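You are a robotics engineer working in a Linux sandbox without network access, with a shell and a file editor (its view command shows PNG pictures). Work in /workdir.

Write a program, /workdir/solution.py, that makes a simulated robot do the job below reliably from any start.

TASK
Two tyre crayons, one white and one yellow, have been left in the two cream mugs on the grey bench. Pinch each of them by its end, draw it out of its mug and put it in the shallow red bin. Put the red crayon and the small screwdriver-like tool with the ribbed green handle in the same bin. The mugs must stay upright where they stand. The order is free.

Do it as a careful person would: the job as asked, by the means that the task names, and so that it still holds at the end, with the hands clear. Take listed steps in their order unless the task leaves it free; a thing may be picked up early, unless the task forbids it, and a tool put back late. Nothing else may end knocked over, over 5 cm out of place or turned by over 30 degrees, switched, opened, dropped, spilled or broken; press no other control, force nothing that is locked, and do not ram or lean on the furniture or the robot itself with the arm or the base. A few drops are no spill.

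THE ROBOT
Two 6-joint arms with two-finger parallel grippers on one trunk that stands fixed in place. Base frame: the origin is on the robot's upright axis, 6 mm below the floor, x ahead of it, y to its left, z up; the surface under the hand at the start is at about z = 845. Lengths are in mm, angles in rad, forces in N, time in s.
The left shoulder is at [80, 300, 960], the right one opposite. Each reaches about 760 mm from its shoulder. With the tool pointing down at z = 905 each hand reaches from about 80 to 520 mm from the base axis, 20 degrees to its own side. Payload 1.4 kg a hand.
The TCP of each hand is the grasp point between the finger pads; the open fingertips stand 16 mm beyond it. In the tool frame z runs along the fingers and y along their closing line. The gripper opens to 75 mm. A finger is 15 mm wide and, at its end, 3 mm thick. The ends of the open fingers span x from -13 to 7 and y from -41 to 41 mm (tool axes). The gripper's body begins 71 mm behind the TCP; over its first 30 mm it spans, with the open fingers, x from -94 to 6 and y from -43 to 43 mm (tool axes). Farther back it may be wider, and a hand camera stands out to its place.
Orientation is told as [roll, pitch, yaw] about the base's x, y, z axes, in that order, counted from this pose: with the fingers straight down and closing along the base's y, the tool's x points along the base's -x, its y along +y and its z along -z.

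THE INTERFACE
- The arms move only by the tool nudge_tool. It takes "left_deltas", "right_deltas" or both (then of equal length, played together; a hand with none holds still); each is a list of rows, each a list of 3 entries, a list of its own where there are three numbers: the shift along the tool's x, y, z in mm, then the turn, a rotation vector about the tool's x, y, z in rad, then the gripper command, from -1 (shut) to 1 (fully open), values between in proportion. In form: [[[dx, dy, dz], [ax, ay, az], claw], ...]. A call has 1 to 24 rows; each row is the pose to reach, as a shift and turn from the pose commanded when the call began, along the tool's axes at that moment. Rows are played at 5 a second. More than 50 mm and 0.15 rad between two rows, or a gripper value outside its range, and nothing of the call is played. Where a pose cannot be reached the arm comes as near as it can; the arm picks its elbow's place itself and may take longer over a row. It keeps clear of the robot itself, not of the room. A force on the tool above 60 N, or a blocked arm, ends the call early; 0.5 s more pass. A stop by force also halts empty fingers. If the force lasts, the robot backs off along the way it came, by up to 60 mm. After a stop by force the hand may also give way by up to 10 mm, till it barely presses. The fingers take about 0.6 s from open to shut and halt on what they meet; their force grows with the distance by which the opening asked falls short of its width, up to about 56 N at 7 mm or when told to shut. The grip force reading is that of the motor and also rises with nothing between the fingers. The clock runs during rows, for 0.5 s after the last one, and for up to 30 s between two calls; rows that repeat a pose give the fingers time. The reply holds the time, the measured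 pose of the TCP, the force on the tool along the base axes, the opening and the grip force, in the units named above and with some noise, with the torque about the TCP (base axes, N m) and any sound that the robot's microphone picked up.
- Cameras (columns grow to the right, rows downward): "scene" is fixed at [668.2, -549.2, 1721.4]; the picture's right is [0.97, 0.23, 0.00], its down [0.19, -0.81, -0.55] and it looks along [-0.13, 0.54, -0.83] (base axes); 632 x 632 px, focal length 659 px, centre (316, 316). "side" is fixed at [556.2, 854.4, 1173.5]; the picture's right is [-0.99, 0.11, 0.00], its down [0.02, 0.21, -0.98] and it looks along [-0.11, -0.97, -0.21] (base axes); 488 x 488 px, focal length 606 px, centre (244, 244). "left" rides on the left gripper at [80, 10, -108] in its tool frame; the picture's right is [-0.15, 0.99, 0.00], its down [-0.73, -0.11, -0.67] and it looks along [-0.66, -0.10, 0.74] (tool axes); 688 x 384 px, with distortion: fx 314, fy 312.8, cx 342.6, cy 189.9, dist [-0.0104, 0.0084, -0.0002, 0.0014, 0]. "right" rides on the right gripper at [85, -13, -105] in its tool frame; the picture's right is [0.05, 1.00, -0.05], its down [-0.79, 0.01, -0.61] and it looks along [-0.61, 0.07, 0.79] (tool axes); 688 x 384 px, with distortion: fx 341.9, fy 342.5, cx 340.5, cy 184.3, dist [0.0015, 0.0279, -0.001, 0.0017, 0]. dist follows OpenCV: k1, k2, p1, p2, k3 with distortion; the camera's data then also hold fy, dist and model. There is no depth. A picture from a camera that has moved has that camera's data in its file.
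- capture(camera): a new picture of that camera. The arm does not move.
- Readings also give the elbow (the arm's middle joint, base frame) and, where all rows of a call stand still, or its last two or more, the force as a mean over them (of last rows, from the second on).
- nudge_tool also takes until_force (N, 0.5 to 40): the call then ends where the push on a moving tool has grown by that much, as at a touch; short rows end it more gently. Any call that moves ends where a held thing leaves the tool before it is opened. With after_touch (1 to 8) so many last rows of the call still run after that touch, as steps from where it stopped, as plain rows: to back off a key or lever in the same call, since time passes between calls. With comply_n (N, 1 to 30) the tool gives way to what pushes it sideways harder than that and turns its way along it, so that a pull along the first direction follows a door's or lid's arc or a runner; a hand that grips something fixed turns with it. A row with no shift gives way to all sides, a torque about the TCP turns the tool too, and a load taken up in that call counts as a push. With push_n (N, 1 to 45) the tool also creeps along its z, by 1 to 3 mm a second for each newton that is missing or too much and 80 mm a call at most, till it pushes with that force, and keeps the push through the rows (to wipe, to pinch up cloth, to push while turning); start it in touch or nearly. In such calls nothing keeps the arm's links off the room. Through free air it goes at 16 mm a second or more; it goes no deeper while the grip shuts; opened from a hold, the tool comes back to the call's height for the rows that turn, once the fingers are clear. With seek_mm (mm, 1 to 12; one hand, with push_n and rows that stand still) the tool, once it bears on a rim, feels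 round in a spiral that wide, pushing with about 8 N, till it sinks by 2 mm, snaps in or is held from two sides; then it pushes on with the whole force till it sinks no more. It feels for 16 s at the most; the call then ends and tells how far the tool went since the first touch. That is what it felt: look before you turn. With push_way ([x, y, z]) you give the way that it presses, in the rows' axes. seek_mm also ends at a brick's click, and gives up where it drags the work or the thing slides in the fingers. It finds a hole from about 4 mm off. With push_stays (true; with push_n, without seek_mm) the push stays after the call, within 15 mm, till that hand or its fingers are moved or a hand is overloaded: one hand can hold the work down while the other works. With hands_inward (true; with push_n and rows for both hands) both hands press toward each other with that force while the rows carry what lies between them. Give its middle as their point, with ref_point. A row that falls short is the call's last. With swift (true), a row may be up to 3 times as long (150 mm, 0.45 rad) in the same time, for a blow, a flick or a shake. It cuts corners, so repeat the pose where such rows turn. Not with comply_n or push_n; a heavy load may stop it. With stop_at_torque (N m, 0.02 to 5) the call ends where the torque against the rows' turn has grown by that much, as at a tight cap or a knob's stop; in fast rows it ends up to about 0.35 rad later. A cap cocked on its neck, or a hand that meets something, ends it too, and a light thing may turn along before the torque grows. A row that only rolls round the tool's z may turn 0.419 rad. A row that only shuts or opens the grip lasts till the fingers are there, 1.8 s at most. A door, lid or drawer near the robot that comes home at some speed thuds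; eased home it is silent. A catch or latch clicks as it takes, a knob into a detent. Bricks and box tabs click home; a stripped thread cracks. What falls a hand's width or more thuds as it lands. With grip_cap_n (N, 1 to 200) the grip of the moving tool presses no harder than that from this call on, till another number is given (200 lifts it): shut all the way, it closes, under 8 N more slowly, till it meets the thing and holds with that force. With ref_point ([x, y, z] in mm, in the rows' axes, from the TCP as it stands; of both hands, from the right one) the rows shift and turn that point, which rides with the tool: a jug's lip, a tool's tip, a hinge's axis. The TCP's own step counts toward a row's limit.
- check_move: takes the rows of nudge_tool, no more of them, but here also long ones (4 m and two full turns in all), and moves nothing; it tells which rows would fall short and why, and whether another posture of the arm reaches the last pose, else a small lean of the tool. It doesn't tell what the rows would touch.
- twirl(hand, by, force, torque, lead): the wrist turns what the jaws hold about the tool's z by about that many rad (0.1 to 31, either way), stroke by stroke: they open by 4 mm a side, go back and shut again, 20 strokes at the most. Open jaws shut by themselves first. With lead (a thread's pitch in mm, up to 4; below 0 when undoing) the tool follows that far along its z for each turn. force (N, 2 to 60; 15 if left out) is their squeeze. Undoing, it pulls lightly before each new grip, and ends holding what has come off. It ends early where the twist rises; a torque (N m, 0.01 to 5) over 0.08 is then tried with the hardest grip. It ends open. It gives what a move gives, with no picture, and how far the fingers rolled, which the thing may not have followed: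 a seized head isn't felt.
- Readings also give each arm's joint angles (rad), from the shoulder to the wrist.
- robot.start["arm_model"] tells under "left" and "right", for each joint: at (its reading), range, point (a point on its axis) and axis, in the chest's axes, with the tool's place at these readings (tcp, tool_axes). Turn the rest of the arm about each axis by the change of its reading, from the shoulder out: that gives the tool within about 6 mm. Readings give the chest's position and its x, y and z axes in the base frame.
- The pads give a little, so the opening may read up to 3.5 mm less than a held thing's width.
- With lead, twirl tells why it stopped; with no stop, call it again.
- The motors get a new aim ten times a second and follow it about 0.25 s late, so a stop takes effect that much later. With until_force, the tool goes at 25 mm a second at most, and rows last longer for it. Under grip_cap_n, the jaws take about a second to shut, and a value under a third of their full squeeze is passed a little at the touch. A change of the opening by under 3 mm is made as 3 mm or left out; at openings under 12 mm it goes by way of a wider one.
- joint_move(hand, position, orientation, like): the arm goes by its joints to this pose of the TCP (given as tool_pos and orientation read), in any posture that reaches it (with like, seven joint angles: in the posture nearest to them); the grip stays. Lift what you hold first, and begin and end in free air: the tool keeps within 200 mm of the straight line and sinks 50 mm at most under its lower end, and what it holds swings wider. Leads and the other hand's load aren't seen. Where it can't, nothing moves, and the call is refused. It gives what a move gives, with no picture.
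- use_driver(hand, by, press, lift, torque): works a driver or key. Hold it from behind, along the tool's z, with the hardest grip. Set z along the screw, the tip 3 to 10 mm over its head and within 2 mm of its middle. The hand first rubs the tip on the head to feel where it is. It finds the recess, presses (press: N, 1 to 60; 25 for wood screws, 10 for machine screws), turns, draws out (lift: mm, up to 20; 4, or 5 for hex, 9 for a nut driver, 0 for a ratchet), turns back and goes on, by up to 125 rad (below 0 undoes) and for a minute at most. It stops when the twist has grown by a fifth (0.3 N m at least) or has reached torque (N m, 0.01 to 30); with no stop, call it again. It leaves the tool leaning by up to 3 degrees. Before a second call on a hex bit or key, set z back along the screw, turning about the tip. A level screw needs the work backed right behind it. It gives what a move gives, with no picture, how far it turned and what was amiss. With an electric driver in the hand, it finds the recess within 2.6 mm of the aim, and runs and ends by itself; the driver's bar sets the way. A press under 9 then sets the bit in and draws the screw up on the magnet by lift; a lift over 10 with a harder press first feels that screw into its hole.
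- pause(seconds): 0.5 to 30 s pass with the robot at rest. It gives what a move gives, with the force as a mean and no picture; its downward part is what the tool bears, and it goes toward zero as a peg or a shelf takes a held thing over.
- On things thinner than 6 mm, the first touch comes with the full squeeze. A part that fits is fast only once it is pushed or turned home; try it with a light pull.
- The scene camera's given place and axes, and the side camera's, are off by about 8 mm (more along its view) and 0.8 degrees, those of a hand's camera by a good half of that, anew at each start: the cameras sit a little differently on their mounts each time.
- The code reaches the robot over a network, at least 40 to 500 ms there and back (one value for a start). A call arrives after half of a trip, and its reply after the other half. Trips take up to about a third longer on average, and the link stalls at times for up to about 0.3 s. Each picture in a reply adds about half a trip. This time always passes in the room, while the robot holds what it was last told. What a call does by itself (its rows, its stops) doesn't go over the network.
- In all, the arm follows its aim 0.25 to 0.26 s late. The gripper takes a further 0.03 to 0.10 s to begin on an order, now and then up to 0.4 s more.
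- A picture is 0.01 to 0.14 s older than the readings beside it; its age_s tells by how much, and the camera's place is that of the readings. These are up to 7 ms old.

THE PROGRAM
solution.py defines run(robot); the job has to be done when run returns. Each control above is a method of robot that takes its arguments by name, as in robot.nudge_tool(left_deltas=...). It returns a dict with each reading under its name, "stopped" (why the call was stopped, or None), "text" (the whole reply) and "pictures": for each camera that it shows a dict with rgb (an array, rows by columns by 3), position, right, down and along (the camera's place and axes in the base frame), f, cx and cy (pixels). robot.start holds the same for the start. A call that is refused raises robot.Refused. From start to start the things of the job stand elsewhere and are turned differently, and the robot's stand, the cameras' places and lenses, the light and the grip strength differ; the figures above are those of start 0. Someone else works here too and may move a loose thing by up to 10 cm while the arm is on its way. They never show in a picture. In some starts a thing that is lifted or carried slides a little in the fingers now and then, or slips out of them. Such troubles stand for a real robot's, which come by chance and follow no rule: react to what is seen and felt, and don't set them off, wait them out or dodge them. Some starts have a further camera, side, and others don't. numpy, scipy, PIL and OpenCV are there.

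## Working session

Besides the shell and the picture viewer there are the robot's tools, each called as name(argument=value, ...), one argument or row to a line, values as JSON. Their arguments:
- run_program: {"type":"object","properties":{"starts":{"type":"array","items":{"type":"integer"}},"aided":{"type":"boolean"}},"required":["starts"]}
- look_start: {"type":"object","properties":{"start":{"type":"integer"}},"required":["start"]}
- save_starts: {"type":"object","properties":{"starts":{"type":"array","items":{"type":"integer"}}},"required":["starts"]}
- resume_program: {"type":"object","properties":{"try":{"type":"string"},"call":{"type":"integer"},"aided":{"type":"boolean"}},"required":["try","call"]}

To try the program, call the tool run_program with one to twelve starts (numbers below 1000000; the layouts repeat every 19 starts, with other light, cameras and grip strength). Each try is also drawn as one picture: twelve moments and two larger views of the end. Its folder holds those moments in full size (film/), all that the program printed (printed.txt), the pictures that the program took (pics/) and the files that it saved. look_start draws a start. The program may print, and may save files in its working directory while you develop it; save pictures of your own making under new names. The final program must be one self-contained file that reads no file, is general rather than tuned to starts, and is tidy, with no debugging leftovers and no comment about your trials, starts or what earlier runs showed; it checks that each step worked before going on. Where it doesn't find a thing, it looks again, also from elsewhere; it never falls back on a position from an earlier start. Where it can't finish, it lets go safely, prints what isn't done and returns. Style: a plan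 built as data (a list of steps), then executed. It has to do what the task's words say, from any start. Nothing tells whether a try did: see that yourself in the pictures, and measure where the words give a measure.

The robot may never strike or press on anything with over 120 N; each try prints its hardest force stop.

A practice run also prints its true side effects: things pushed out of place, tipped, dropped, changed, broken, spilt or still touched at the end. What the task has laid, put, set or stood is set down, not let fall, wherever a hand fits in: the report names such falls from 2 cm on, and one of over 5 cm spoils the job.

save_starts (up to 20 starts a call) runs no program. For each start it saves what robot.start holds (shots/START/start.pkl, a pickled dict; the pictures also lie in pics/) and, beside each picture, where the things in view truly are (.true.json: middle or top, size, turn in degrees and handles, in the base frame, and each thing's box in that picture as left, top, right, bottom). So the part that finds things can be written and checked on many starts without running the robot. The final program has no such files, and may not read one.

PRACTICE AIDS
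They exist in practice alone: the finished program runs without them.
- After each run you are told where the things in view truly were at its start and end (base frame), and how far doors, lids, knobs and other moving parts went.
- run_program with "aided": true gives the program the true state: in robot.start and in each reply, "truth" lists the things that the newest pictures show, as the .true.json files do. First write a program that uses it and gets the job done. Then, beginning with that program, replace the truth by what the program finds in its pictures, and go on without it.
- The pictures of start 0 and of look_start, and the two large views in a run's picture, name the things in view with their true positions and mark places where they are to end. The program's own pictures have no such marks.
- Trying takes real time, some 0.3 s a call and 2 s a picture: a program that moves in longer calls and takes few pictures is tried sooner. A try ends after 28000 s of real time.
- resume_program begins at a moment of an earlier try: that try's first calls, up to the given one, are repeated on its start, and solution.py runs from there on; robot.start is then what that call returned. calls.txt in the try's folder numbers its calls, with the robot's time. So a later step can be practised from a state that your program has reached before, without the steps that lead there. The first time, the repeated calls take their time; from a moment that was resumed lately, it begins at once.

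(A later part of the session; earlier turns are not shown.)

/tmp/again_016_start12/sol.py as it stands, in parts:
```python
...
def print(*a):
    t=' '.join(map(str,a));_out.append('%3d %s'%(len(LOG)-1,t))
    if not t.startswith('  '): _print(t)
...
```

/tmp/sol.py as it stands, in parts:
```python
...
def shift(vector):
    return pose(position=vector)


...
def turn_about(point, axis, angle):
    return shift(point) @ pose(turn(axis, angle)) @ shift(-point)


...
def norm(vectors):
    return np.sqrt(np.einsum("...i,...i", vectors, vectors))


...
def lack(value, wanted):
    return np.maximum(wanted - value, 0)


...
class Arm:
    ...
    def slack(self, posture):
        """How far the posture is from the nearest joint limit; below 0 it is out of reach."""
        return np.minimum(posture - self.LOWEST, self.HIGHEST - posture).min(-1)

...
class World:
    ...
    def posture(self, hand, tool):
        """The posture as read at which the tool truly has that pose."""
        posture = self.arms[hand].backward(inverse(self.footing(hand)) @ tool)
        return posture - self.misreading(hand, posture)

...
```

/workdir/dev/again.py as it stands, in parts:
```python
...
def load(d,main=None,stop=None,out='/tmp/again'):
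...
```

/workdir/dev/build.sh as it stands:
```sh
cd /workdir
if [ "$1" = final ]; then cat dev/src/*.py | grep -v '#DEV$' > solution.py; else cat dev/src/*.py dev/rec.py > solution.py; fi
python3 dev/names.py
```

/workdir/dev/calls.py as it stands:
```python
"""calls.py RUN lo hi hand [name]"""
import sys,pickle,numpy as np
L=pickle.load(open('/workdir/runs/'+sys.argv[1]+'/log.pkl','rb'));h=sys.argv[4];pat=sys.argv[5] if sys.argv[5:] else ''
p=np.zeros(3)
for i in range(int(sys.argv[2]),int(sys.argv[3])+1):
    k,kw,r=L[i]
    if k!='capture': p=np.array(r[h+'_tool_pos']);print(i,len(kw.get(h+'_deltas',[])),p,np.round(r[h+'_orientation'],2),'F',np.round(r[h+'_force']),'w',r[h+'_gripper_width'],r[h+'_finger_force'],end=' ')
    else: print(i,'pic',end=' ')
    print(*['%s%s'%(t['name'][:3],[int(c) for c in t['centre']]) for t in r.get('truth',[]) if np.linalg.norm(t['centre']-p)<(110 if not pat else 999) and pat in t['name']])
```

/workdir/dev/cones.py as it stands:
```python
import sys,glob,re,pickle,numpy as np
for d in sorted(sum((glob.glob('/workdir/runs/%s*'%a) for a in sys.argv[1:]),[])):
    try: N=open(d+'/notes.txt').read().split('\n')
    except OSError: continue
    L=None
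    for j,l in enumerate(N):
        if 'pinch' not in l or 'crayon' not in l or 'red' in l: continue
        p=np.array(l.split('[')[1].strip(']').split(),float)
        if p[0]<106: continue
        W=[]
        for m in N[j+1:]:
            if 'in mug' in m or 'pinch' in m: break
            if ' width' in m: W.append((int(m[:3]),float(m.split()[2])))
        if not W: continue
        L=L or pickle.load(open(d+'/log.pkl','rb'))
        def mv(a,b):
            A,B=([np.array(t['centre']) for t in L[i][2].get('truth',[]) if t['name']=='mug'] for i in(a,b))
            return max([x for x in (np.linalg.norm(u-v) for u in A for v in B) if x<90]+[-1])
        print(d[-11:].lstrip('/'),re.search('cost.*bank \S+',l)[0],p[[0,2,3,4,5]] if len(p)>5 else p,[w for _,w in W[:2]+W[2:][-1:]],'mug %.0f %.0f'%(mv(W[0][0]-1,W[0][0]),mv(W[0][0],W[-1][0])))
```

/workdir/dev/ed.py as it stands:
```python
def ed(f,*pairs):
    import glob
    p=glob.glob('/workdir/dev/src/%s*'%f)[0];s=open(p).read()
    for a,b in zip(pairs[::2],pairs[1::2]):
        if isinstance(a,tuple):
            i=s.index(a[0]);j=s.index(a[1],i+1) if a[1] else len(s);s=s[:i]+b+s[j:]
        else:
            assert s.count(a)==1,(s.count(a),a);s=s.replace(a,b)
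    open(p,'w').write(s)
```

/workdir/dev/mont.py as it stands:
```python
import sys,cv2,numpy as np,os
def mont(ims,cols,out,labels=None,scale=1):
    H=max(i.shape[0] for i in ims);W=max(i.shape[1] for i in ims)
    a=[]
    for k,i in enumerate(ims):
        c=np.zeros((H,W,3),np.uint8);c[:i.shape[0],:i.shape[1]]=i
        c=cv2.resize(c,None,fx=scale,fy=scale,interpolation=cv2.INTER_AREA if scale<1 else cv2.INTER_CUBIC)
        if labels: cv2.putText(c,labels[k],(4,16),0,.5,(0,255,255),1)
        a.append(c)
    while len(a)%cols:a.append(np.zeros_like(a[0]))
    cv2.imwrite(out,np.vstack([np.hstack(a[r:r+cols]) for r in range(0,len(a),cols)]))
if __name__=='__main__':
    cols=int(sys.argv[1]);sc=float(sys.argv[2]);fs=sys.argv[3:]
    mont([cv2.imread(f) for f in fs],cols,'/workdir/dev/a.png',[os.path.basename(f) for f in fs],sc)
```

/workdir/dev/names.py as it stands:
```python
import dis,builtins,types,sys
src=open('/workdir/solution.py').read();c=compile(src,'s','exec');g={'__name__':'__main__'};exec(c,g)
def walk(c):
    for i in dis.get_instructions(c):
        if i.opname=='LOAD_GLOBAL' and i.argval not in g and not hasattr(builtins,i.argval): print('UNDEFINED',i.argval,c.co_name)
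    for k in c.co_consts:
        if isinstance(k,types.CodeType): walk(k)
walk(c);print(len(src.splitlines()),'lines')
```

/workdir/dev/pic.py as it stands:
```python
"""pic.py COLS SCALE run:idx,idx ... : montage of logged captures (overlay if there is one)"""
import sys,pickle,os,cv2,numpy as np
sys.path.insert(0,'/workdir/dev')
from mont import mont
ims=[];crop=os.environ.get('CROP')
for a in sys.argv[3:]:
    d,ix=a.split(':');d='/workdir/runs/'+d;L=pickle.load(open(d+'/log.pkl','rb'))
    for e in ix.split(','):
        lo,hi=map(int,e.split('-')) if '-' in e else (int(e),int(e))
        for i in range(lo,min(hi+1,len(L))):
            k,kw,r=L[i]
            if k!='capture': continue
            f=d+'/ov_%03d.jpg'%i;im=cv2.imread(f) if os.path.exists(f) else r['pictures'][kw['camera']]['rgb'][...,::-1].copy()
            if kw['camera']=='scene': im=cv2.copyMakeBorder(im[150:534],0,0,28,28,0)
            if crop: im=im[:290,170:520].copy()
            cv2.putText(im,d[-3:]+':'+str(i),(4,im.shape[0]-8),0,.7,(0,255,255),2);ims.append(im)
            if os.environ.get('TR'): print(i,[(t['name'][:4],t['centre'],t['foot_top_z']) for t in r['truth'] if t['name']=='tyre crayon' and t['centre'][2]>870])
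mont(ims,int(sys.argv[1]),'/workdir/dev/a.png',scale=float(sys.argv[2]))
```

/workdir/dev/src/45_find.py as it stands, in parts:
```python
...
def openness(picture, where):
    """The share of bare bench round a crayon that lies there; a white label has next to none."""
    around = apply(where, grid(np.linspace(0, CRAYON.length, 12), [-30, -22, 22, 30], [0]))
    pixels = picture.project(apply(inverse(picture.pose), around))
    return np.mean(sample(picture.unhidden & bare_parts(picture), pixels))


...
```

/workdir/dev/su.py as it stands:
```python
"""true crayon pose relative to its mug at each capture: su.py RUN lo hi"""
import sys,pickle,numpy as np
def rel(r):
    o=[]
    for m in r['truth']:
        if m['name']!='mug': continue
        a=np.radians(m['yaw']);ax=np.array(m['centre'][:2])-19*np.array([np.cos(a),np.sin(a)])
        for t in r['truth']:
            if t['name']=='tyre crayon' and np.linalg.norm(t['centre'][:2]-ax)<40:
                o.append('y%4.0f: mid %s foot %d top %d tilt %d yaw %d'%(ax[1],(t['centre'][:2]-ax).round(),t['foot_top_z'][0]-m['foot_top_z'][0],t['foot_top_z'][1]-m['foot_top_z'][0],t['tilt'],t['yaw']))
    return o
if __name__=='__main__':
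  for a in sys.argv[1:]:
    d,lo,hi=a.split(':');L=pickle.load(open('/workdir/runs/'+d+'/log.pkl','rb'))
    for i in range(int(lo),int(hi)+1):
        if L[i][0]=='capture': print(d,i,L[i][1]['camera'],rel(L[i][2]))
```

```bash
cd /workdir/dev && python3 - <<'E'
from ed import ed
ed('45','''            distinct.append((merit, where))
    return distinct[:3]
''','''            distinct.append((merit, where))
    if "white" in thing.colours:
        distinct = [(merit, where) for merit, where in distinct if merit * openness(picture, where) > 0.45]
    return distinct[:3]
''')
ed('70','if merit < 30:','if merit < 14:')
E
cd ..; for s in 38 12; do G="blocked|laying|ASTRAY|lay:" python3 dev/tr.py 020_start$s | cut -c1-200; done
```

```text
99 laying cost 33 swing 25 fall 12 [19.86 -2.34 3.93 0.64 -0.69 0.24 0 ]
189 laying cost 53 swing 38 fall 14 [-25 3.57 -0.74 0.74 -0.96 0.29 0 ]
219 laying cost 29 swing 0 fall 11 [-7.19 27.61 3.23 -0.57 0.02 0.07 10.56]
246 laying cost 57 swing 14 fall 16 [10.76 -2.32 3.76 0.63 -0.55 0.3 1.09]
250 ASTRAY stopped in row 11 (left hand): the arm was blocked (forearm on something outside); the commanded pose is now the measured one []
251 lay: the left arm was stopped: stopped in row 11 (left hand): the arm was blocked (forearm on something outside); the commanded pose is now the measured one
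252 laying cost 62 swing 42 fall 13 [-17.55 -7.74 0.58 -0.49 -1 0.27 0 ]
160 laying cost 42 swing 18 fall 15 [-22.63 1.84 0.8 0.79 -0.62 0.3 0.02]
170 lay: the left hand does not get down to the red bin
173 laying cost 41 swing 10 fall 15 [-22.3 -1.83 -0.82 -0.71 -0.48 0.3 0 ]
178 ASTRAY stopped in row 9 (left hand): the arm was blocked (forearm on something outside); the commanded pose is now the measured one []
179 lay: the left arm was stopped: stopped in row 9 (left hand): the arm was blocked (forearm on something outside); the commanded pose is now the measured one
180 laying cost 47 swing 40 fall 15 [23.25 -1.88 3.95 -0.93 -1 0.3 0 ]
428 laying cost 28 swing 0 fall 15 [-5.56 23.37 -0.09 -0.24 -0.3 0.3 0.27]
464 laying cost 26 swing 27 fall 10 [ 1.65 -23.67 3.14 0.4 -0.76 0.3 0.63]
482 ASTRAY None ["right hand out of reach, approached as far as the arm can: row 1 (row 1: the arm cant take that pose from this posture; short by 0.0 mm and 0.07 rad)"]
495 laying cost 48 swing 30 fall 14 [ 13.08 -12.41 0.42 0.12 0.83 0.3 1.7 ]
```

```bash
cd /workdir; python3 dev/calls.py 020_start38 246 252 left bin; python3 dev/calls.py 020_start12 161 180 left bin; python3 - <<'E'
import pickle
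for d,i in(('020_start38',250),('020_start12',178)):
    L=pickle.load(open('runs/%s/log.pkl'%d,'rb'));r=L[i][2];print(r['left_joint angles'],r['left_elbow'],r['left_wrist_torque'],[(t['name'],t['centre']) for t in L[0][2]['truth'] if t['centre'][1]>-100])
E
python3 dev/pic.py 3 0.6 020_start38:249,254,256 020_start12:169,175,177
```

```text
246 9 [504.8 209.6 927. ] [-0.01  0.58 -2.11] F [ 2. -0. -4.] w 14.0 21.3 par[660, 54, 870]
247 24 [ 655.6   91.2 1198.8] [ 1.82  0.3  -1.94] F [-5.  1.  2.] w 14.0 21.5 par[660, 54, 870]
248 11 [661.7  66.9 993.8] [ 1.95  0.46 -2.06] F [-3.  1.  6.] w 14.0 21.2 par[660, 54, 870]
249 pic par[660, 54, 870]
250 11 [663.2  64.7 995. ] [ 1.97  0.46 -2.06] F [ 2. -0.  0.] w 14.0 21.6 par[660, 54, 870]
251 0 [663.1  64.7 995.5] [ 1.97  0.46 -2.06] F [-0. -0.  1.] w 14.0 21.2 par[660, 54, 870]
252 0 [663.1  64.6 995.5] [ 1.97  0.46 -2.06] F [ 0. -0.  0.] w 14.0 20.8 par[660, 54, 870]
161 24 [ 670.8   -6.9 1061.1] [ 1.52 -0.18 -2.29] F [ 4. -1.  1.] w 14.9 20.9 par[635, -70, 870]
162 9 [ 605.7  -71.5 1003. ] [ 1.56  0.38 -2.56] F [-0. -0. -2.] w 14.9 21.4 par[635, -70, 870]
163 pic par[635, -70, 870]
164 9 [603.7 -72.8 952. ] [ 1.43  0.31 -2.61] F [-3.  3.  1.] w 14.9 20.9 par[635, -70, 870]
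165 pic par[635, -70, 870]
166 1 [604.7 -73.4 954.3] [ 1.43  0.31 -2.61] F [-4.  2.  1.] w 14.9 21.4 par[635, -70, 870]
167 24 [610.1 -77.8 942.8] [ 1.15  0.18 -2.68] F [-5.  3.  0.] w 14.9 20.8 par[635, -70, 870]
168 24 [627.1 -88.5 955.6] [ 0.92  0.06 -2.72] F [-11.   7.  -0.] w 14.1 20.0 par[634, -69, 870]
169 4 [628.8 -88.8 956.6] [ 0.89  0.05 -2.72] F [-11.   7.  -0.] w 14.1 20.7 par[633, -68, 870]
170 pic par[632, -68, 870]
171 0 [628.8 -88.7 956.9] [ 0.89  0.05 -2.72] F [-7.  5.  1.] w 14.1 20.5 par[632, -68, 870]
172 24 [612.1 -69.7 970.4] [ 1.55  0.39 -2.57] F [ 2. -2.  2.] w 14.1 20.7 par[632, -68, 870]
173 15 [ 593.7  -42.8 1015.7] [ 1.85  0.48 -2.44] F [ 7. -5. -5.] w 14.1 20.7 par[644, -73, 870]
174 24 [ 589.1  -34.4 1164.9] [ 2.71 -0.85  2.98] F [-5.  4. -3.] w 14.1 20.9 par[644, -73, 870]
175 24 [ 593.4  -54.1 1117.9] [-2.13  0.28  1.14] F [-6.  5.  3.] w 14.1 20.6 par[644, -73, 870]
176 6 [610.  -58.7 997.6] [-1.96  0.48  1.15] F [-3.  3.  4.] w 14.1 21.0 par[644, -73, 870]
177 pic par[644, -73, 870]
178 9 [ 613.4  -58.  1010.1] [-2.02  0.5   1.12] F [1. 0. 1.] w 14.1 20.4 par[645, -74, 870]
179 0 [ 613.  -58. 1011.] [-2.02  0.5   1.12] F [ 1. -0. -1.] w 14.1 20.7 par[645, -74, 870]
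180 0 [ 613.   -58.1 1010.7] [-2.02  0.5   1.12] F [-1.  0. -0.] w 14.1 20.6 par[645, -74, 870]
[0.358, 1.108, 0.0, 1.539, -1.45, 1.278, -1.95] [300.1, 209.9, 1078.1] [-0.05, -0.11, 0.0] [('tyre crayon', [516.0, 230.0, 854.0]), ('parts bin', [660.0, 54.0, 870.0]), ('tyre crayon', [605.0, 175.0, 909.0]), ('mug', [612.0, 189.0, 893.0]), ('brake disc', [542.0, 530.0, 868.0]), ('oil filter', [786.0, 210.0, 892.0])]
[0.602, 1.14, 0.0, 1.433, -1.421, 1.916, 1.967] [274.1, 152.9, 1070.0] [0.0, 0.0, -0.01] [('tyre crayon', [486.0, 258.0, 855.0]), ('parts bin', [635.0, -70.0, 870.0]), ('tyre crayon', [660.0, 201.0, 906.0]), ('mug', [667.0, 180.0, 894.0]), ('brake disc', [684.0, 470.0, 870.0]), ('oil filter', [776.0, 157.0, 893.0])]
```

View /workdir/dev/a.png

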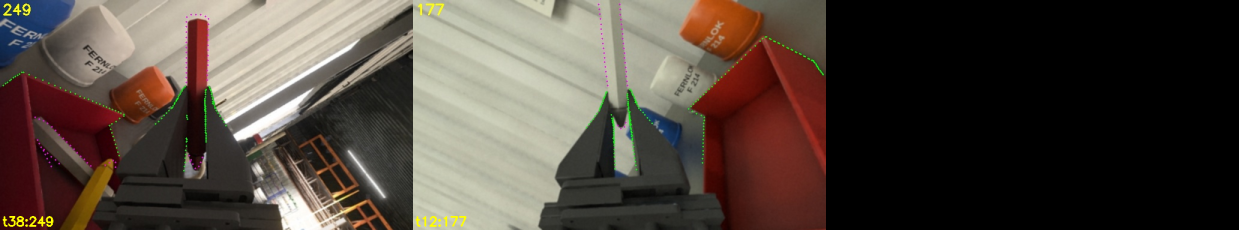

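```bash
cd /workdir/dev && python3 - <<'E'
from ed import ed
ed('60','''    slack = arm.slack(world.posture(hand, shift(lift) @ turn_about(pivot, axis, angles) @ tool))
    costs = lack(slack, min(0.05, norm(lift) / 200)) + 0.01 * np.abs(angles - wanted)
''','''    ends = shift(lift) @ turn_about(pivot, axis, angles) @ tool
    costs = (lack(arm.slack(world.posture(hand, ends)), min(0.05, norm(lift) / 200))
             + lack(-ends[:, 2, 2], 0.15) + 0.15 * np.abs(angles - wanted))
''')
E
cd .. && sh dev/build.sh
```

```text
1700 lines
```

run_program(
  starts=[0,3,8,12,41,48],
  aided=true,
)

```text
start 0: the program ran to its end; ended at 480 s after 240 calls; force stops 0; side effects: none; picture: runs/022_start0/film.png
truly, at the start (base frame, mm): tyre crayon middle [516.0, 230.0, 854.0], turned -119.0 degrees; parts bin middle [660.0, 54.0, 870.0], turned -5.0 degrees; tyre crayon middle [593.0, 196.0, 910.0], turned 75.0 degrees; valve core driver middle [716.0, -286.0, 856.0], turned -143.0 degrees; tyre crayon middle [693.0, -108.0, 904.0], turned -96.0 degrees; mug middle [612.0, 189.0, 893.0], turned 10.0 degrees; mug middle [677.0, -110.0, 893.0], turned -160.0 degrees; funnel middle [407.0, -516.0, 908.0], turned 63.0 degrees; brake disc middle [542.0, 530.0, 868.0], turned -106.0 degrees; motor oil bottle middle [657.0, -576.0, 957.0], turned 102.0 degrees; oil filter middle [786.0, 210.0, 892.0], turned -91.0 degrees; lid middle [657.0, -576.0, 1061.0], turned 102.0 degrees
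truly, at the end (base frame, mm): tyre crayon middle [632.0, 41.0, 874.0], turned 21.0 degrees; parts bin middle [658.0, 58.0, 870.0], turned -6.0 degrees; tyre crayon middle [692.0, 51.0, 856.0], turned -133.0 degrees; valve core driver middle [654.0, 100.0, 864.0], turned 174.0 degrees; tyre crayon middle [652.0, 60.0, 865.0], turned -51.0 degrees; mug middle [612.0, 189.0, 893.0], turned 10.0 degrees; mug middle [677.0, -110.0, 893.0], turned -160.0 degrees; funnel middle [407.0, -516.0, 908.0], turned 63.0 degrees; brake disc middle [542.0, 530.0, 868.0], turned -106.0 degrees
grasp: the red crayon has moved

start 3: the program ran to its end; ended at 711 s after 403 calls; force stops 0; side effects: none; picture: runs/022_start3/film.png
truly, at the start (base frame, mm): tyre crayon middle [542.0, 252.0, 851.0], turned -133.0 degrees; parts bin middle [465.0, 38.0, 867.0], turned 99.0 degrees; tyre crayon middle [659.0, 160.0, 901.0], turned -161.0 degrees; valve core driver middle [548.0, -351.0, 853.0], turned -6.0 degrees; tyre crayon middle [481.0, -167.0, 901.0], turned 116.0 degrees; mug middle [665.0, 143.0, 890.0], turned -86.0 degrees; mug middle [492.0, -158.0, 890.0], turned 52.0 degrees; funnel middle [415.0, -481.0, 905.0], turned 69.0 degrees; brake disc middle [580.0, 520.0, 865.0], turned -47.0 degrees; motor oil bottle middle [605.0, -515.0, 954.0], turned 36.0 degrees; lid middle [605.0, -515.0, 1058.0], turned 36.0 degrees; oil filter middle [775.0, -167.0, 889.0], turned -133.0 degrees; shop rag middle [452.0, -706.0, 844.0], its own corners [[568.0, -773.0, 843.0], [567.0, -771.0, 845.0], [330.0, -746.0, 845.0], [328.0, -748.0, 843.0]], 51% lying open; oil can middle [798.0, -466.0, 935.0], turned -128.0 degrees; oil filter middle [827.0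, -303.0, 889.0], turned -95.0 degrees
truly, at the end (base frame, mm): tyre crayon middle [471.0, 35.0, 870.0], turned -124.0 degrees; parts bin middle [465.0, 37.0, 867.0], turned 99.0 degrees; tyre crayon middle [472.0, 15.0, 853.0], turned 63.0 degrees; valve core driver middle [456.0, 48.0, 860.0], turned -66.0 degrees; tyre crayon middle [422.0, 42.0, 853.0], turned -82.0 degrees; mug middle [662.0, 142.0, 890.0], turned -85.0 degrees; mug middle [492.0, -156.0, 890.0], turned 52.0 degrees; funnel middle [415.0, -481.0, 905.0], turned 69.0 degrees; lid middle [605.0, -515.0, 1058.0], turned 36.0 degrees; motor oil bottle middle [605.0, -515.0, 954.0], turned 36.0 degrees; brake disc middle [580.0, 520.0, 865.0], turned -47.0 degrees
stand_up: the left arm was stopped: stopped in row 7 (left hand): the held thing left the tool; the commanded pose is now the measured one

start 8: the program ran to its end; ended at 545 s after 267 calls; force stops 0; side effects: none; picture: runs/022_start8/film.png
truly, at the start (base frame, mm): tyre crayon middle [474.0, 255.0, 840.0], turned -128.0 degrees; parts bin middle [571.0, -26.0, 856.0], turned -48.0 degrees; tyre crayon middle [618.0, 220.0, 896.0], turned 95.0 degrees; valve core driver middle [513.0, -356.0, 843.0], turned -36.0 degrees; tyre crayon middle [685.0, -197.0, 891.0], turned 110.0 degrees; mug middle [639.0, 215.0, 879.0], turned 23.0 degrees; mug middle [697.0, -190.0, 879.0], turned 45.0 degrees; brake disc middle [562.0, 517.0, 855.0], turned -101.0 degrees; funnel middle [570.0, -535.0, 894.0], turned 89.0 degrees; oil filter middle [803.0, 300.0, 878.0], turned -136.0 degrees
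truly, at the end (base frame, mm): tyre crayon middle [561.0, -12.0, 842.0], turned -76.0 degrees; parts bin middle [572.0, -26.0, 856.0], turned -49.0 degrees; tyre crayon middle [582.0, -20.0, 842.0], turned -76.0 degrees; valve core driver middle [603.0, -17.0, 845.0], turned 114.0 degrees; tyre crayon middle [549.0, -55.0, 842.0], turned 126.0 degrees; mug middle [639.0, 215.0, 879.0], turned 23.0 degrees; mug middle [699.0, -189.0, 879.0], turned 46.0 degrees; brake disc middle [562.0, 517.0, 855.0], turned -101.0 degrees; funnel middle [570.0, -535.0, 894.0], turned 89.0 degrees

start 12: the program ran to its end; ended at 1309 s after 593 calls; force stops 0; side effects: none; picture: runs/022_start12/film.png
truly, at the start (base frame, mm): tyre crayon middle [486.0, 258.0, 855.0], turned 136.0 degrees; parts bin middle [635.0, -70.0, 870.0], turned 149.0 degrees; tyre crayon middle [660.0, 201.0, 906.0], turned 165.0 degrees; valve core driver middle [406.0, -235.0, 858.0], turned -104.0 degrees; tyre crayon middle [671.0, -247.0, 906.0], turned -81.0 degrees; mug middle [667.0, 180.0, 894.0], turned -80.0 degrees; mug middle [653.0, -250.0, 894.0], turned -153.0 degrees; funnel middle [537.0, -562.0, 909.0], turned 99.0 degrees; brake disc middle [684.0, 470.0, 870.0], turned -57.0 degrees; oil filter middle [789.0, -318.0, 893.0], turned -111.0 degrees; oil filter middle [776.0, 157.0, 893.0], turned -117.0 degrees
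truly, at the end (base frame, mm): tyre crayon middle [640.0, -33.0, 865.0], turned 152.0 degrees; parts bin middle [634.0, -72.0, 870.0], turned 148.0 degrees; tyre crayon middle [623.0, -62.0, 857.0], turned 9.0 degrees; valve core driver middle [632.0, -83.0, 865.0], turned 146.0 degrees; tyre crayon middle [671.0, -273.0, 906.0], turned -59.0 degrees; mug middle [667.0, 177.0, 894.0], turned -79.0 degrees; mug middle [651.0, -280.0, 894.0], turned -149.0 degrees; funnel middle [537.0, -562.0, 909.0], turned 99.0 degrees
stand_up: the fingers did not close on the white crayon
stand_up: the left arm was stopped: stopped in row 11 (left hand): the held thing left the tool; the commanded pose is now the measured one
stand_up: the fingers did not close on the white crayon
stand_up: the left arm was stopped: stopped in row 10 (left hand): the held thing left the tool; the commanded pose is now the measured one
stand_up: the left mug has moved
stand_up: the right hand does not get down to the yellow crayon
stand_up: the left mug has moved
stand_up: the yellow crayon has moved
stand_up: the left mug is not to be seen where it was
stand_up: the left mug is not to be seen where it was
grasp: the left mug is not to be seen where it was
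Not done: the yellow crayon is not in the bin.

start 41: the program ran to its end; ended at 523 s after 300 calls; force stops 0; side effects: none; picture: runs/022_start41/film.png
truly, at the start (base frame, mm): tyre crayon middle [542.0, 252.0, 851.0], turned -133.0 degrees; parts bin middle [465.0, 38.0, 867.0], turned 99.0 degrees; tyre crayon middle [659.0, 161.0, 901.0], turned -178.0 degrees; valve core driver middle [548.0, -351.0, 853.0], turned -6.0 degrees; tyre crayon middle [479.0, -168.0, 901.0], turned 116.0 degrees; mug middle [665.0, 143.0, 890.0], turned -86.0 degrees; mug middle [492.0, -158.0, 890.0], turned 52.0 degrees; funnel middle [415.0, -481.0, 905.0], turned 69.0 degrees; brake disc middle [580.0, 520.0, 865.0], turned -47.0 degrees; motor oil bottle middle [605.0, -515.0, 954.0], turned 36.0 degrees; lid middle [605.0, -515.0, 1058.0], turned 36.0 degrees; oil filter middle [775.0, -167.0, 889.0], turned -133.0 degrees; shop rag middle [452.0, -706.0, 844.0], its own corners [[568.0, -773.0, 843.0], [567.0, -771.0, 845.0], [330.0, -746.0, 845.0], [328.0, -748.0, 843.0]], 51% lying open; oil can middle [798.0, -466.0, 935.0], turned -128.0 degrees; oil filter middle [827.0, -303.0, 889.0], turned -95.0 degrees
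truly, at the end (base frame, mm): tyre crayon middle [486.0, 32.0, 853.0], turned 103.0 degrees; parts bin middle [465.0, 38.0, 867.0], turned 99.0 degrees; tyre crayon middle [499.0, 56.0, 853.0], turned -78.0 degrees; valve core driver middle [458.0, 36.0, 855.0], turned 110.0 degrees; tyre crayon middle [435.0, 42.0, 853.0], turned -78.0 degrees; mug middle [662.0, 143.0, 890.0], turned -86.0 degrees; mug middle [493.0, -158.0, 890.0], turned 52.0 degrees; funnel middle [415.0, -481.0, 905.0], turned 69.0 degrees; lid middle [605.0, -515.0, 1058.0], turned 36.0 degrees; motor oil bottle middle [605.0, -515.0, 954.0], turned 36.0 degrees; brake disc middle [580.0, 520.0, 865.0], turned -47.0 degrees

start 48: the program ran to its end; ended at 444 s after 234 calls; force stops 0; side effects: none; picture: runs/022_start48/film.png
truly, at the start (base frame, mm): tyre crayon middle [307.0, 481.0, 843.0], turned -111.0 degrees; parts bin middle [364.0, 163.0, 859.0], turned -48.0 degrees; tyre crayon middle [470.0, 412.0, 893.0], turned 176.0 degrees; valve core driver middle [366.0, -134.0, 845.0], turned -52.0 degrees; tyre crayon middle [548.0, 76.0, 899.0], turned -149.0 degrees; mug middle [478.0, 394.0, 882.0], turned -79.0 degrees; mug middle [551.0, 50.0, 882.0], turned -108.0 degrees; funnel middle [512.0, -412.0, 897.0], turned 144.0 degrees; brake disc middle [489.0, 702.0, 857.0], turned -28.0 degrees; motor oil bottle middle [662.0, -437.0, 946.0], turned 47.0 degrees; shop rag middle [536.0, -582.0, 836.0], its own corners [[663.0, -622.0, 835.0], [662.0, -620.0, 837.0], [425.0, -647.0, 837.0], [424.0, -649.0, 835.0]], 51% lying open; lid middle [662.0, -437.0, 1050.0], turned 47.0 degrees; oil can middle [757.0, -303.0, 927.0], turned -68.0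 degrees; oil filter middle [715.0, -82.0, 881.0], turned -137.0 degrees
truly, at the end (base frame, mm): tyre crayon middle [396.0, 192.0, 845.0], turned 133.0 degrees; parts bin middle [365.0, 163.0, 859.0], turned -47.0 degrees; tyre crayon middle [332.0, 150.0, 845.0], turned -50.0 degrees; valve core driver middle [359.0, 156.0, 847.0], turned 135.0 degrees; tyre crayon middle [372.0, 185.0, 845.0], turned -42.0 degrees; mug middle [479.0, 394.0, 882.0], turned -79.0 degrees; mug middle [551.0, 50.0, 882.0], turned -108.0 degrees; funnel middle [512.0, -412.0, 897.0], turned 144.0 degrees; oil filter middle [625.0, 296.0, 881.0], turned -81.0 degrees; lid middle [662.0, -437.0, 1050.0], turned 47.0 degrees; oil filter middle [633.0, 188.0, 881.0], turned -34.0 degrees; motor oil bottle middle [662.0, -437.0, 946.0], turned 47.0 degrees; shop rag middle [536.0, -582.0, 836.0], its own corners [[663.0, -622.0, 835.0], [662.0, -620.0, 837.0], [425.0, -647.0, 837.0], [424.0, -649.0, 835.0]], 51% lying open; oil filter middle [656.0, 453.0, 881.0], turned -101.0 degrees
```

```bash
cd /workdir; G="pinch [wy]|width|!!!|stand_up|grasp|EST|redisc" python3 dev/tr.py 022_start12 | cut -c1-130 | head -90
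```

```text
42 EST [-5 3] yaw 166 @199 true mid [-4 2] foot 5 top 113 tilt 61 yaw 165
42 pinch white crayon left cost 48 cover 0 tilt 68 bank 1 [115.74 3.17 0.6 7.61 -0 0.29 5.47 0.52]
58 width 0.0 expected 12.0
59 stand_up: the fingers did not close on the white crayon
68 EST [-6 1] yaw 174 @200 true mid [-5 -1] foot 6 top 112 tilt 58 yaw 174
68 pinch white crayon left cost 50 cover 0 tilt 34 bank -33 [111.35 -1.4 0.06 12.42 -0 0.35 4.3 0.41]
81 width 8.4 expected 9.7
89 !!! mug moved [-5 1 0]
90 width 6.5
101 EST [-6 1] yaw 169 @200 true mid [-5 -1] foot 5 top 113 tilt 60 yaw 169
101 pinch white crayon left cost 47 cover 0 tilt 62 bank -2 [116 3.16 0.5 6.45 0.01 0.27 5.67 0.49]
115 width 10.3 expected 12.0
125 width 10.1
136 EST [-6 1] yaw -180 @200 true mid [-5 -1] foot 5 top 113 tilt 61 yaw -180
136 pinch white crayon left cost 39 cover 0 tilt 65 bank 1 [116 3.14 0.55 6.94 0 0.09 5.48 0.5 ]
158 width 12.4 expected 12.0
160 stand_up: the left arm was stopped: stopped in row 11 (left hand): the held thing left the tool; the commanded pose is now the
164 !!! mug moved [6 1 0]
172 EST [-5 -4] yaw -167 @200 true mid [-4 -6] foot 5 top 113 tilt 61 yaw -169
172 pinch white crayon left cost 41 cover 0 tilt 62 bank -1 [115.97 3.18 0.51 6.51 0 0.17 5.56 0.48]
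186 width 0.0 expected 12.0
187 stand_up: the fingers did not close on the white crayon
190 !!! mug moved [-4 -5 0]
192 rediscovered right mug in left [653 195 891]
198 EST [-6 -3] yaw -163 @196 true mid [-3 -6] foot 5 top 113 tilt 61 yaw -168
198 pinch white crayon left cost 49 cover 0 tilt 32 bank -32 [112.06 1.46 0.06 11.73 -0 0.35 4.29 0.41]
217 width 7.1 expected 9.7
219 !!! mug moved [3 1 0]
225 !!! mug moved [-3 -1 0]
228 width 7.1
239 EST [-6 -1] yaw -169 @196 true mid [-4 -2] foot 5 top 113 tilt 61 yaw -169
239 pinch white crayon left cost 43 cover 0 tilt 61 bank 1 [115.91 3.15 0.49 6.47 0 0.23 5.56 0.48]
251 width 11.3 expected 12.0
257 stand_up: the left arm was stopped: stopped in row 10 (left hand): the held thing left the tool; the commanded pose is now the
267 EST [ 7 -1] yaw -0 @196 true mid [ 5 -2] foot 5 top 113 tilt 119 yaw 0
267 pinch white crayon left cost 11 cover 9 tilt 42 bank -1 [88.01 -0.01 1.31 13.4 -0.01 0.12 8.17 0.04]
292 width 16.4 expected 16.2
294 !!! mug moved [3 0 0]
301 width 16.4
312 EST [2 2] yaw 4 @196 true mid [3 0] foot 7 top 122 tilt 90 yaw 8
312 pinch white crayon left cost 3 cover 16 tilt 60 bank -0 [90.38 1.44 1.05 5.18 0 0 8.1 0 ]
325 width 16.2 expected 16.2
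339 width 14.7
351 EST [ 3 -5] yaw -82 @-245 true mid [ 1 -6] foot 5 top 113 tilt 60 yaw -81
351 pinch yellow crayon right cost 60 cover 5 tilt 52 bank 14 [92.21 0.47 1.43 15 0 0.13 8.1 0.11]
358 !!! mug moved [ 2 -3 0]
360 !!! mug moved [-3 -1 0]
362 width 14.5 expected 16.2
366 stand_up: the left mug has moved
376 EST [ 2 -4] yaw -90 @-251 true mid [ 0 -6] foot 5 top 113 tilt 61 yaw -89
376 pinch yellow crayon right cost 69 cover 0 tilt 36 bank -11 [113.99 0.52 1.11 12.01 0.14 0.16 5.2 0.64]
386 !!! mug moved [ 4 -2 0]
389 !!! mug moved [6 0 0]
391 stand_up: the right hand does not get down to the yellow crayon
395 !!! mug moved [8 2 0]
395 rediscovered left mug in scene [ 678 -248 891]
401 EST [ 1 -4] yaw -91 @-248 true mid [-2 -4] foot 5 top 113 tilt 62 yaw -90
401 pinch yellow crayon right cost 79 cover 0 tilt 69 bank 13 [115.81 0.56 1.7 8.08 0.09 0 5 0.53]
419 width 9.0 expected 9.7
421 !!! mug moved [ 0 -4 0]
424 !!! mug moved [-9 12 0]
425 stand_up: the left mug has moved
435 EST [ 2 -5] yaw -58 @-240 true mid [ 1 -4] foot 7 top 113 tilt 57 yaw -58
435 pinch yellow crayon right cost 23 cover 8 tilt 50 bank 8 [89.15 0.29 1.42 13.61 0 0.26 8.11 0.03]
443 !!! mug moved [-7 -6 0]
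445 !!! mug moved [-1 -4 0]
445 stand_up: the yellow crayon has moved
454 EST [ 3 -4] yaw -57 @-251 true mid [ 2 -4] foot 5 top 113 tilt 61 yaw -57
454 pinch yellow crayon right cost 27 cover 9 tilt 51 bank 5 [88.56 0.19 1.46 12.97 0.04 0.26 8.4 0.06]
465 width 15.5 expected 16.2
467 !!! mug moved [ 2 -5 0]
476 width 15.3
487 EST [ 12 -13] yaw -60 @-255 true mid [ 10 -13] foot 6 top 122 tilt 73 yaw -61
487 pinch yellow crayon right cost 16 cover 4 tilt 54 bank 6 [100 0.14 1.28 13.02 -0.03 0 8.29 0.09]
493 !!! mug moved [ 4 -6 0]
493 stand_up: the left mug is not to be seen where it was
502 EST [ 4 -3] yaw -60 @-263 true mid [ 4 -4] foot 5 top 113 tilt 61 yaw -61
502 pinch yellow crayon right cost 28 cover 8 tilt 49 bank 9 [90.95 0.3 1.43 13.62 0 0.19 8.13 0.04]
509 !!! mug moved [ 3 -8 0]
509 stand_up: the left mug is not to be seen where it was
512 !!! mug moved [-7 -2 0]
518 EST [ 5 -3] yaw -60 @-271 true mid [ 4 -4] foot 5 top 113 tilt 61 yaw -60
518 pinch yellow crayon right cost 83 cover 13 tilt 53 bank 6 [89.16 0.1 1.5 10.51 0 0 8.1 0 ]
524 grasp: the left mug is not to be seen where it was
527 !!! mug moved [-4 -3 0]
537 width 19.7 expected 21.4
567 width 15.1 expected 16.2
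585 width 14.7
```

```bash
cd /workdir; sed -i "s/re.search('cost/re.search(r'cost/; s/p\[\[0,2,3,4,5\]\] if len(p)>5 else p/' '.join('%.2f'%v for v in p[1:])/" dev/cones.py; python3 dev/cones.py 022 | cut -c5-150
```

```text
start0 cost 53 cover 0 tilt 70 bank 27 1.16 1.45 12.90 0.05 0.00 4.67 0.47 [8.2, 8.2] mug 0 0
start12 cost 48 cover 0 tilt 68 bank 1 3.17 0.60 7.61 -0.00 0.29 5.47 0.52 [0.0] mug 2 0
start12 cost 50 cover 0 tilt 34 bank -33 -1.40 0.06 12.42 -0.00 0.35 4.30 0.41 [8.4, 6.5] mug 4 7
start12 cost 47 cover 0 tilt 62 bank -2 3.16 0.50 6.45 0.01 0.27 5.67 0.49 [10.3, 10.1] mug 1 1
start12 cost 39 cover 0 tilt 65 bank 1 3.14 0.55 6.94 0.00 0.09 5.48 0.50 [12.4] mug 0 0
start12 cost 41 cover 0 tilt 62 bank -1 3.18 0.51 6.51 0.00 0.17 5.56 0.48 [0.0] mug 7 0
start12 cost 49 cover 0 tilt 32 bank -32 1.46 0.06 11.73 -0.00 0.35 4.29 0.41 [7.1, 7.1] mug 4 4
start12 cost 43 cover 0 tilt 61 bank 1 3.15 0.49 6.47 0.00 0.23 5.56 0.48 [11.3] mug 0 0
start12 cost 79 cover 0 tilt 69 bank 13 0.56 1.70 8.08 0.09 0.00 5.00 0.53 [9.0] mug 1 0
start3 cost 49 cover 0 tilt 67 bank 1 -3.13 0.56 7.68 0.01 0.25 5.52 0.52 [9.2] mug 0 0
start3 cost 46 cover 0 tilt 66 bank 0 3.15 0.54 6.75 -0.00 0.25 5.58 0.50 [11.5, 11.3] mug 0 1
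start3 cost 42 cover 0 tilt 63 bank -1 3.19 0.51 6.78 0.00 0.21 5.52 0.49 [11.7, 11.7] mug 0 1
start41 cost 46 cover 0 tilt 66 bank -0 3.17 0.55 6.73 -0.00 0.38 5.60 0.50 [11.6, 11.6] mug 0 3
start41 cost 40 cover 0 tilt 68 bank 0 -3.18 0.59 6.98 0.00 0.13 5.60 0.52 [10.7, 10.5] mug 0 1
start41 cost 47 cover 0 tilt 41 bank 1 -3.00 0.14 9.70 -0.06 0.00 4.76 0.49 [8.8, 8.8] mug 1 0
start48 cost 38 cover 0 tilt 31 bank -23 -0.77 0.07 14.97 -0.00 0.00 4.29 0.41 [9.4, 9.2] mug 1 0
start8 cost 77 cover 0 tilt 69 bank -17 -0.75 1.62 11.19 -0.14 0.00 5.40 0.59 [8.4, 8.1] mug 1 0
```

```bash
cd /workdir; python3 dev/su.py 022_start12:113:130 | cut -c12-; python3 dev/calls.py 022_start12 115 128 left zzz | grep -v pic;  python3 dev/su.py 022_start12:463:480 | cut -c12-; python3 dev/pic.py 3 0.65 022_start12:355,356,358,441,443,445,489,491,493,505,507,509
```

```text
 113 left ['y 200: mid [-5. -1.] foot 5 top 113 tilt 60 yaw 169', 'y-241: mid [ 1. -6.] foot 5 top 113 tilt 60 yaw -81']
 117 left ['y 201: mid [-8.  0.] foot 8 top 119 tilt 62 yaw 173', 'y-241: mid [ 1. -6.] foot 5 top 113 tilt 60 yaw -81']
 119 left ['y 201: mid [-10.   1.] foot 8 top 121 tilt 66 yaw 174', 'y-241: mid [ 1. -6.] foot 5 top 113 tilt 60 yaw -81']
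 121 left ['y 201: mid [-12.   2.] foot 9 top 124 tilt 71 yaw 175', 'y-241: mid [ 1. -6.] foot 5 top 113 tilt 60 yaw -81']
 123 left ['y 201: mid [-14.   2.] foot 10 top 126 tilt 75 yaw 177', 'y-241: mid [ 1. -6.] foot 5 top 113 tilt 60 yaw -81']
 126 left ['y 201: mid [-9.  1.] foot 7 top 121 tilt 71 yaw 174', 'y-241: mid [ 1. -6.] foot 5 top 113 tilt 60 yaw -81']
 130 scene ['y 201: mid [-5. -1.] foot 5 top 113 tilt 61 yaw -180', 'y-241: mid [ 1. -6.] foot 5 top 113 tilt 60 yaw -81']
115 2 [614.2 202.2 975.9] [-0.01 -1.17 -0.15] F [-3.  0.  0.] w 10.3 11.9 
116 9 [615.9 201.5 982. ] [-0.01 -1.08 -0.16] F [-5.  2. -1.] w 10.3 11.5 
118 9 [618.8 201.6 984.3] [-0.   -1.   -0.16] F [-6.  1. -2.] w 10.3 11.8 
120 9 [621.8 199.9 988. ] [ 0.01 -0.92 -0.17] F [-7.  1. -4.] w 10.3 12.3 
122 9 [626.1 200.2 989.4] [ 0.   -0.84 -0.16] F [-9.  2. -4.] w 10.3 11.4 
124 6 [628.1 199.9 987. ] [ 0.01 -0.85 -0.17] F [ 6. -0.  3.] w 10.3 11.4 
125 1 [627.3 200.  985.1] [ 0.   -0.85 -0.16] F [-3.  0. -1.] w 10.1 10.8 
127 2 [626.4 199.8 981.9] [ 0.01 -0.84 -0.17] F [2. 0. 1.] w 28.1 0.0 
128 9 [ 605.6  205.3 1041.4] [ 0.   -0.84 -0.16] F [-5.  0. -5.] w 28.1 0.0 
 463 right ['y-248: mid [ 1. -5.] foot 5 top 113 tilt 61 yaw -59']
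 464 right ['y-248: mid [ 1. -5.] foot 5 top 113 tilt 61 yaw -59']
 467 right ['y-252: mid [ 0. -7.] foot 5 top 116 tilt 67 yaw -53']
 469 right ['y-252: mid [  2. -10.] foot 5 top 119 tilt 70 yaw -52']
 471 right ['y-252: mid [  3. -12.] foot 6 top 121 tilt 74 yaw -49']
 473 right ['y-252: mid [  6. -13.] foot 6 top 123 tilt 78 yaw -49']
 477 right ['y-252: mid [ 11. -11.] foot 6 top 123 tilt 77 yaw -54']
```

View /workdir/dev/a.png

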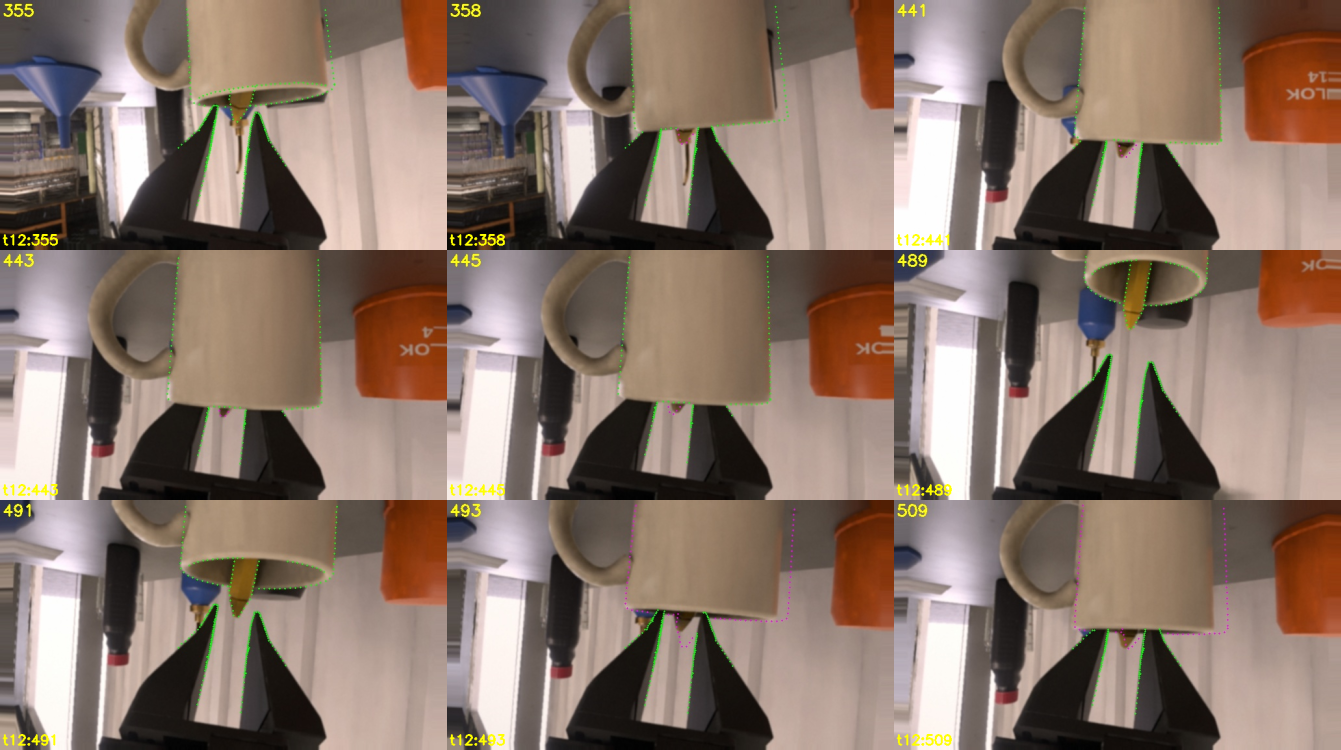

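```bash
cd /workdir; for r in "436 445" "489 493" "505 509"; do python3 dev/calls.py 022_start12 $r right | sed 's/  */ /g' | cut -c1-140; python3 dev/tr.py 022_start12 $r | grep -E "settle|watch" | cut -c1-130; done
```

```text
436 15 [ 656.7 -230.7 1004.6] [ 0.38 -0.88 -1.11] F [ 2. -0. -0.] w 23.7 0.1 tyr[677, -242, 907]
437 pic tyr[677, -242, 907]
438 8 [ 674.9 -250.1 972.5] [ 0.35 -0.87 -1.09] F [2. 0. 2.] w 23.7 0.2 tyr[677, -242, 907] mug[660, -247, 894]
439 pic tyr[677, -242, 907] mug[660, -247, 894]
440 5 [ 679.3 -252.1 952.4] [ 0.32 -0.87 -1.06] F [-5. -0. -1.] w 23.7 0.0 tyr[676, -243, 907] mug[660, -247, 894]
441 pic tyr[676, -243, 907] mug[660, -247, 894]
442 5 [ 681.1 -256.7 946. ] [ 0.33 -0.87 -1.07] F [-8. -1. -1.] w 23.7 0.1 tyr[672, -247, 907] mug[654, -252, 894]
443 pic tyr[672, -247, 907] mug[654, -252, 894]
444 5 [ 675.8 -260.5 947.2] [ 0.32 -0.87 -1.06] F [ 2. 1. -1.] w 23.7 0.1 tyr[672, -251, 906] mug[653, -256, 894]
445 pic tyr[672, -251, 906] mug[653, -256, 894]
437 watch yellow crayon {left mu: 0.91, yellow : 0.91} [ 1 -1.5 0.1]
439 watch yellow crayon {left mu: 0.49, yellow : 0.69} [ 1.2 -3.9 -0 ]
439 settle 0 [ 4.5 -2.2 6.2] [ 4.5 -2.2 6.2] [ -5 46 -73 25 -9 -11]
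441 watch yellow crayon {left mu: 0.78} [ 2.1 -6.2 -0 ]
441 settle 0 [ 3.9 -2.3 10.8] [ 3.9 -2.3 10.8] [ -6 27 -48 14 -5 -6]
443 watch yellow crayon {left mu: 0.68} [ -2.5 -10.1 0 ]
443 settle 0 [-2 -2.5 9.4] [-2 -2.5 9.4] [ -2 38 -63 24 -1 -2]
445 watch yellow crayon {left mu: 0.67} [ -5.8 -13.3 0 ]
489 pic 
490 8 [ 677.7 -269.8 990.1] [ 0.33 -0.96 -1.11] F [-11. -2. -3.] w 24.4 0.0 tyr[682, -265, 911] mug[655, -261, 894]
491 pic tyr[682, -265, 911] mug[655, -261, 894]
492 6 [ 681.9 -274.7 968.3] [ 0.3 -0.95 -1.08] F [-8. -2. -1.] w 24.4 0.0 tyr[678, -261, 906] mug[659, -267, 894]
493 pic tyr[678, -261, 906] mug[659, -267, 894]
489 watch yellow crayon {left mu: 0.98, yellow : 0.97} [ 2 -2.8 0 ]
491 watch yellow crayon {left mu: 0.88, yellow : 0.89} [ 2.2 -5.9 -0 ]
491 settle 0 [ 3.7 -2.5 3.4] [ 3.7 -2.5 3.4] [ -4 29 -43 2 -5 -10]
493 watch yellow crayon {left mu: 0.0, yellow : 0.0} [ 2.2 -5.9 -0 ]
505 8 [ 675.9 -274.7 963.8] [ 0.34 -0.87 -1.1 ] F [-10. -1. -2.] w 24.4 0.1 tyr[679, -263, 906] mug[659, -269, 894]
506 pic tyr[679, -263, 906] mug[659, -269, 894]
507 1 [ 682.7 -275.8 969.9] [ 0.39 -0.88 -1.15] F [-13. -2. -4.] w 24.4 0.0 tyr[679, -263, 906] mug[659, -269, 894]
508 5 [ 680.9 -276.9 957.5] [ 0.34 -0.87 -1.1 ] F [-6. -1. -2.] w 24.4 0.0 tyr[681, -269, 906] mug[662, -275, 894]
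509 pic tyr[681, -269, 906] mug[662, -275, 894]
506 watch yellow crayon {left mu: 0.62} [ 0.8 -4.8 -0 ]
507 settle 1 [ 5.4 -1.6 13.4] [-1.4 -0.5 7.3] [ -1 16 -45 11 3 -8]
509 watch yellow crayon {left mu: 0.0} [ 0.8 -4.8 -0 ]
```

```bash
cd /workdir; python3 - <<'E'
import pickle,glob,re,numpy as np
rows=[]
for d in sorted(glob.glob('runs/022*')+glob.glob('runs/017*')+glob.glob('runs/020*')):
    L=pickle.load(open(d+'/log.pkl','rb'))
    for l in open(d+'/notes.txt'):
        if 'settle' not in l: continue
        i=int(l[:3]);a=[np.array(x.split(),float) for x in re.findall(r'\[(.*?)\]',l)]
        while L[i][0]!='nudge_tool': i-=1
        h='left' if 'left_deltas' in L[i][1] else 'right'
        rows.append([L[i][2][h+'_joint angles'][3],a[0][2],np.linalg.norm(a[0]),np.linalg.norm(a[1]),a[2][1],a[2][2]])
R=np.array(rows)
for lo,hi in ((0,.5),(.5,.55),(.55,.6),(.6,.65),(.65,.7),(.7,.8),(.8,1),(1,1.5),(1.5,3)):
    S=R[(R[:,0]>=lo)&(R[:,0]<hi)]
    if len(S): print(lo,hi,len(S),'e0z',np.percentile(S[:,1],[10,50,90]).round(1),'|e0|',np.percentile(S[:,2],[50,90]).round(1),'|e|',np.percentile(S[:,3],[50,90]).round(1),'elbow aim-post',np.percentile(S[:,5],[5,50,95]).round())
E
```

```text
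0.5 0.55 4 e0z [-10.3  -1.8   1.2] |e0| [ 3.4 11.2] |e| [ 3.1 11.2] elbow aim-post [-37. -17.  17.]
0.55 0.6 20 e0z [-2.1  2.6  5.8] |e0| [4.3 9.9] |e| [1.7 7. ] elbow aim-post [-36.   2.  30.]
0.6 0.65 50 e0z [-4.   2.2  8.4] |e0| [ 4.6 11.4] |e| [ 2.2 11.3] elbow aim-post [-60.  -7.  18.]
0.65 0.7 58 e0z [-11.2  -0.2   5.6] |e0| [ 3.6 13.2] |e| [ 2.3 11.8] elbow aim-post [-49.  -5.  17.]
0.7 0.8 68 e0z [-3.4  0.3  5. ] |e0| [2.8 6.5] |e| [1.7 3.6] elbow aim-post [-42.   0.  17.]
0.8 1 78 e0z [-2.7 -0.   3.5] |e0| [2.8 6.9] |e| [1.5 2.7] elbow aim-post [-24.   3.  20.]
1 1.5 207 e0z [-2.2  0.1  2.2] |e0| [2.  3.9] |e| [1.  2.3] elbow aim-post [-13.   0.  13.]
1.5 3 227 e0z [-0.6  0.8  3.7] |e0| [1.9 5.1] |e| [1.  2.2] elbow aim-post [-13.   0.  13.]
```

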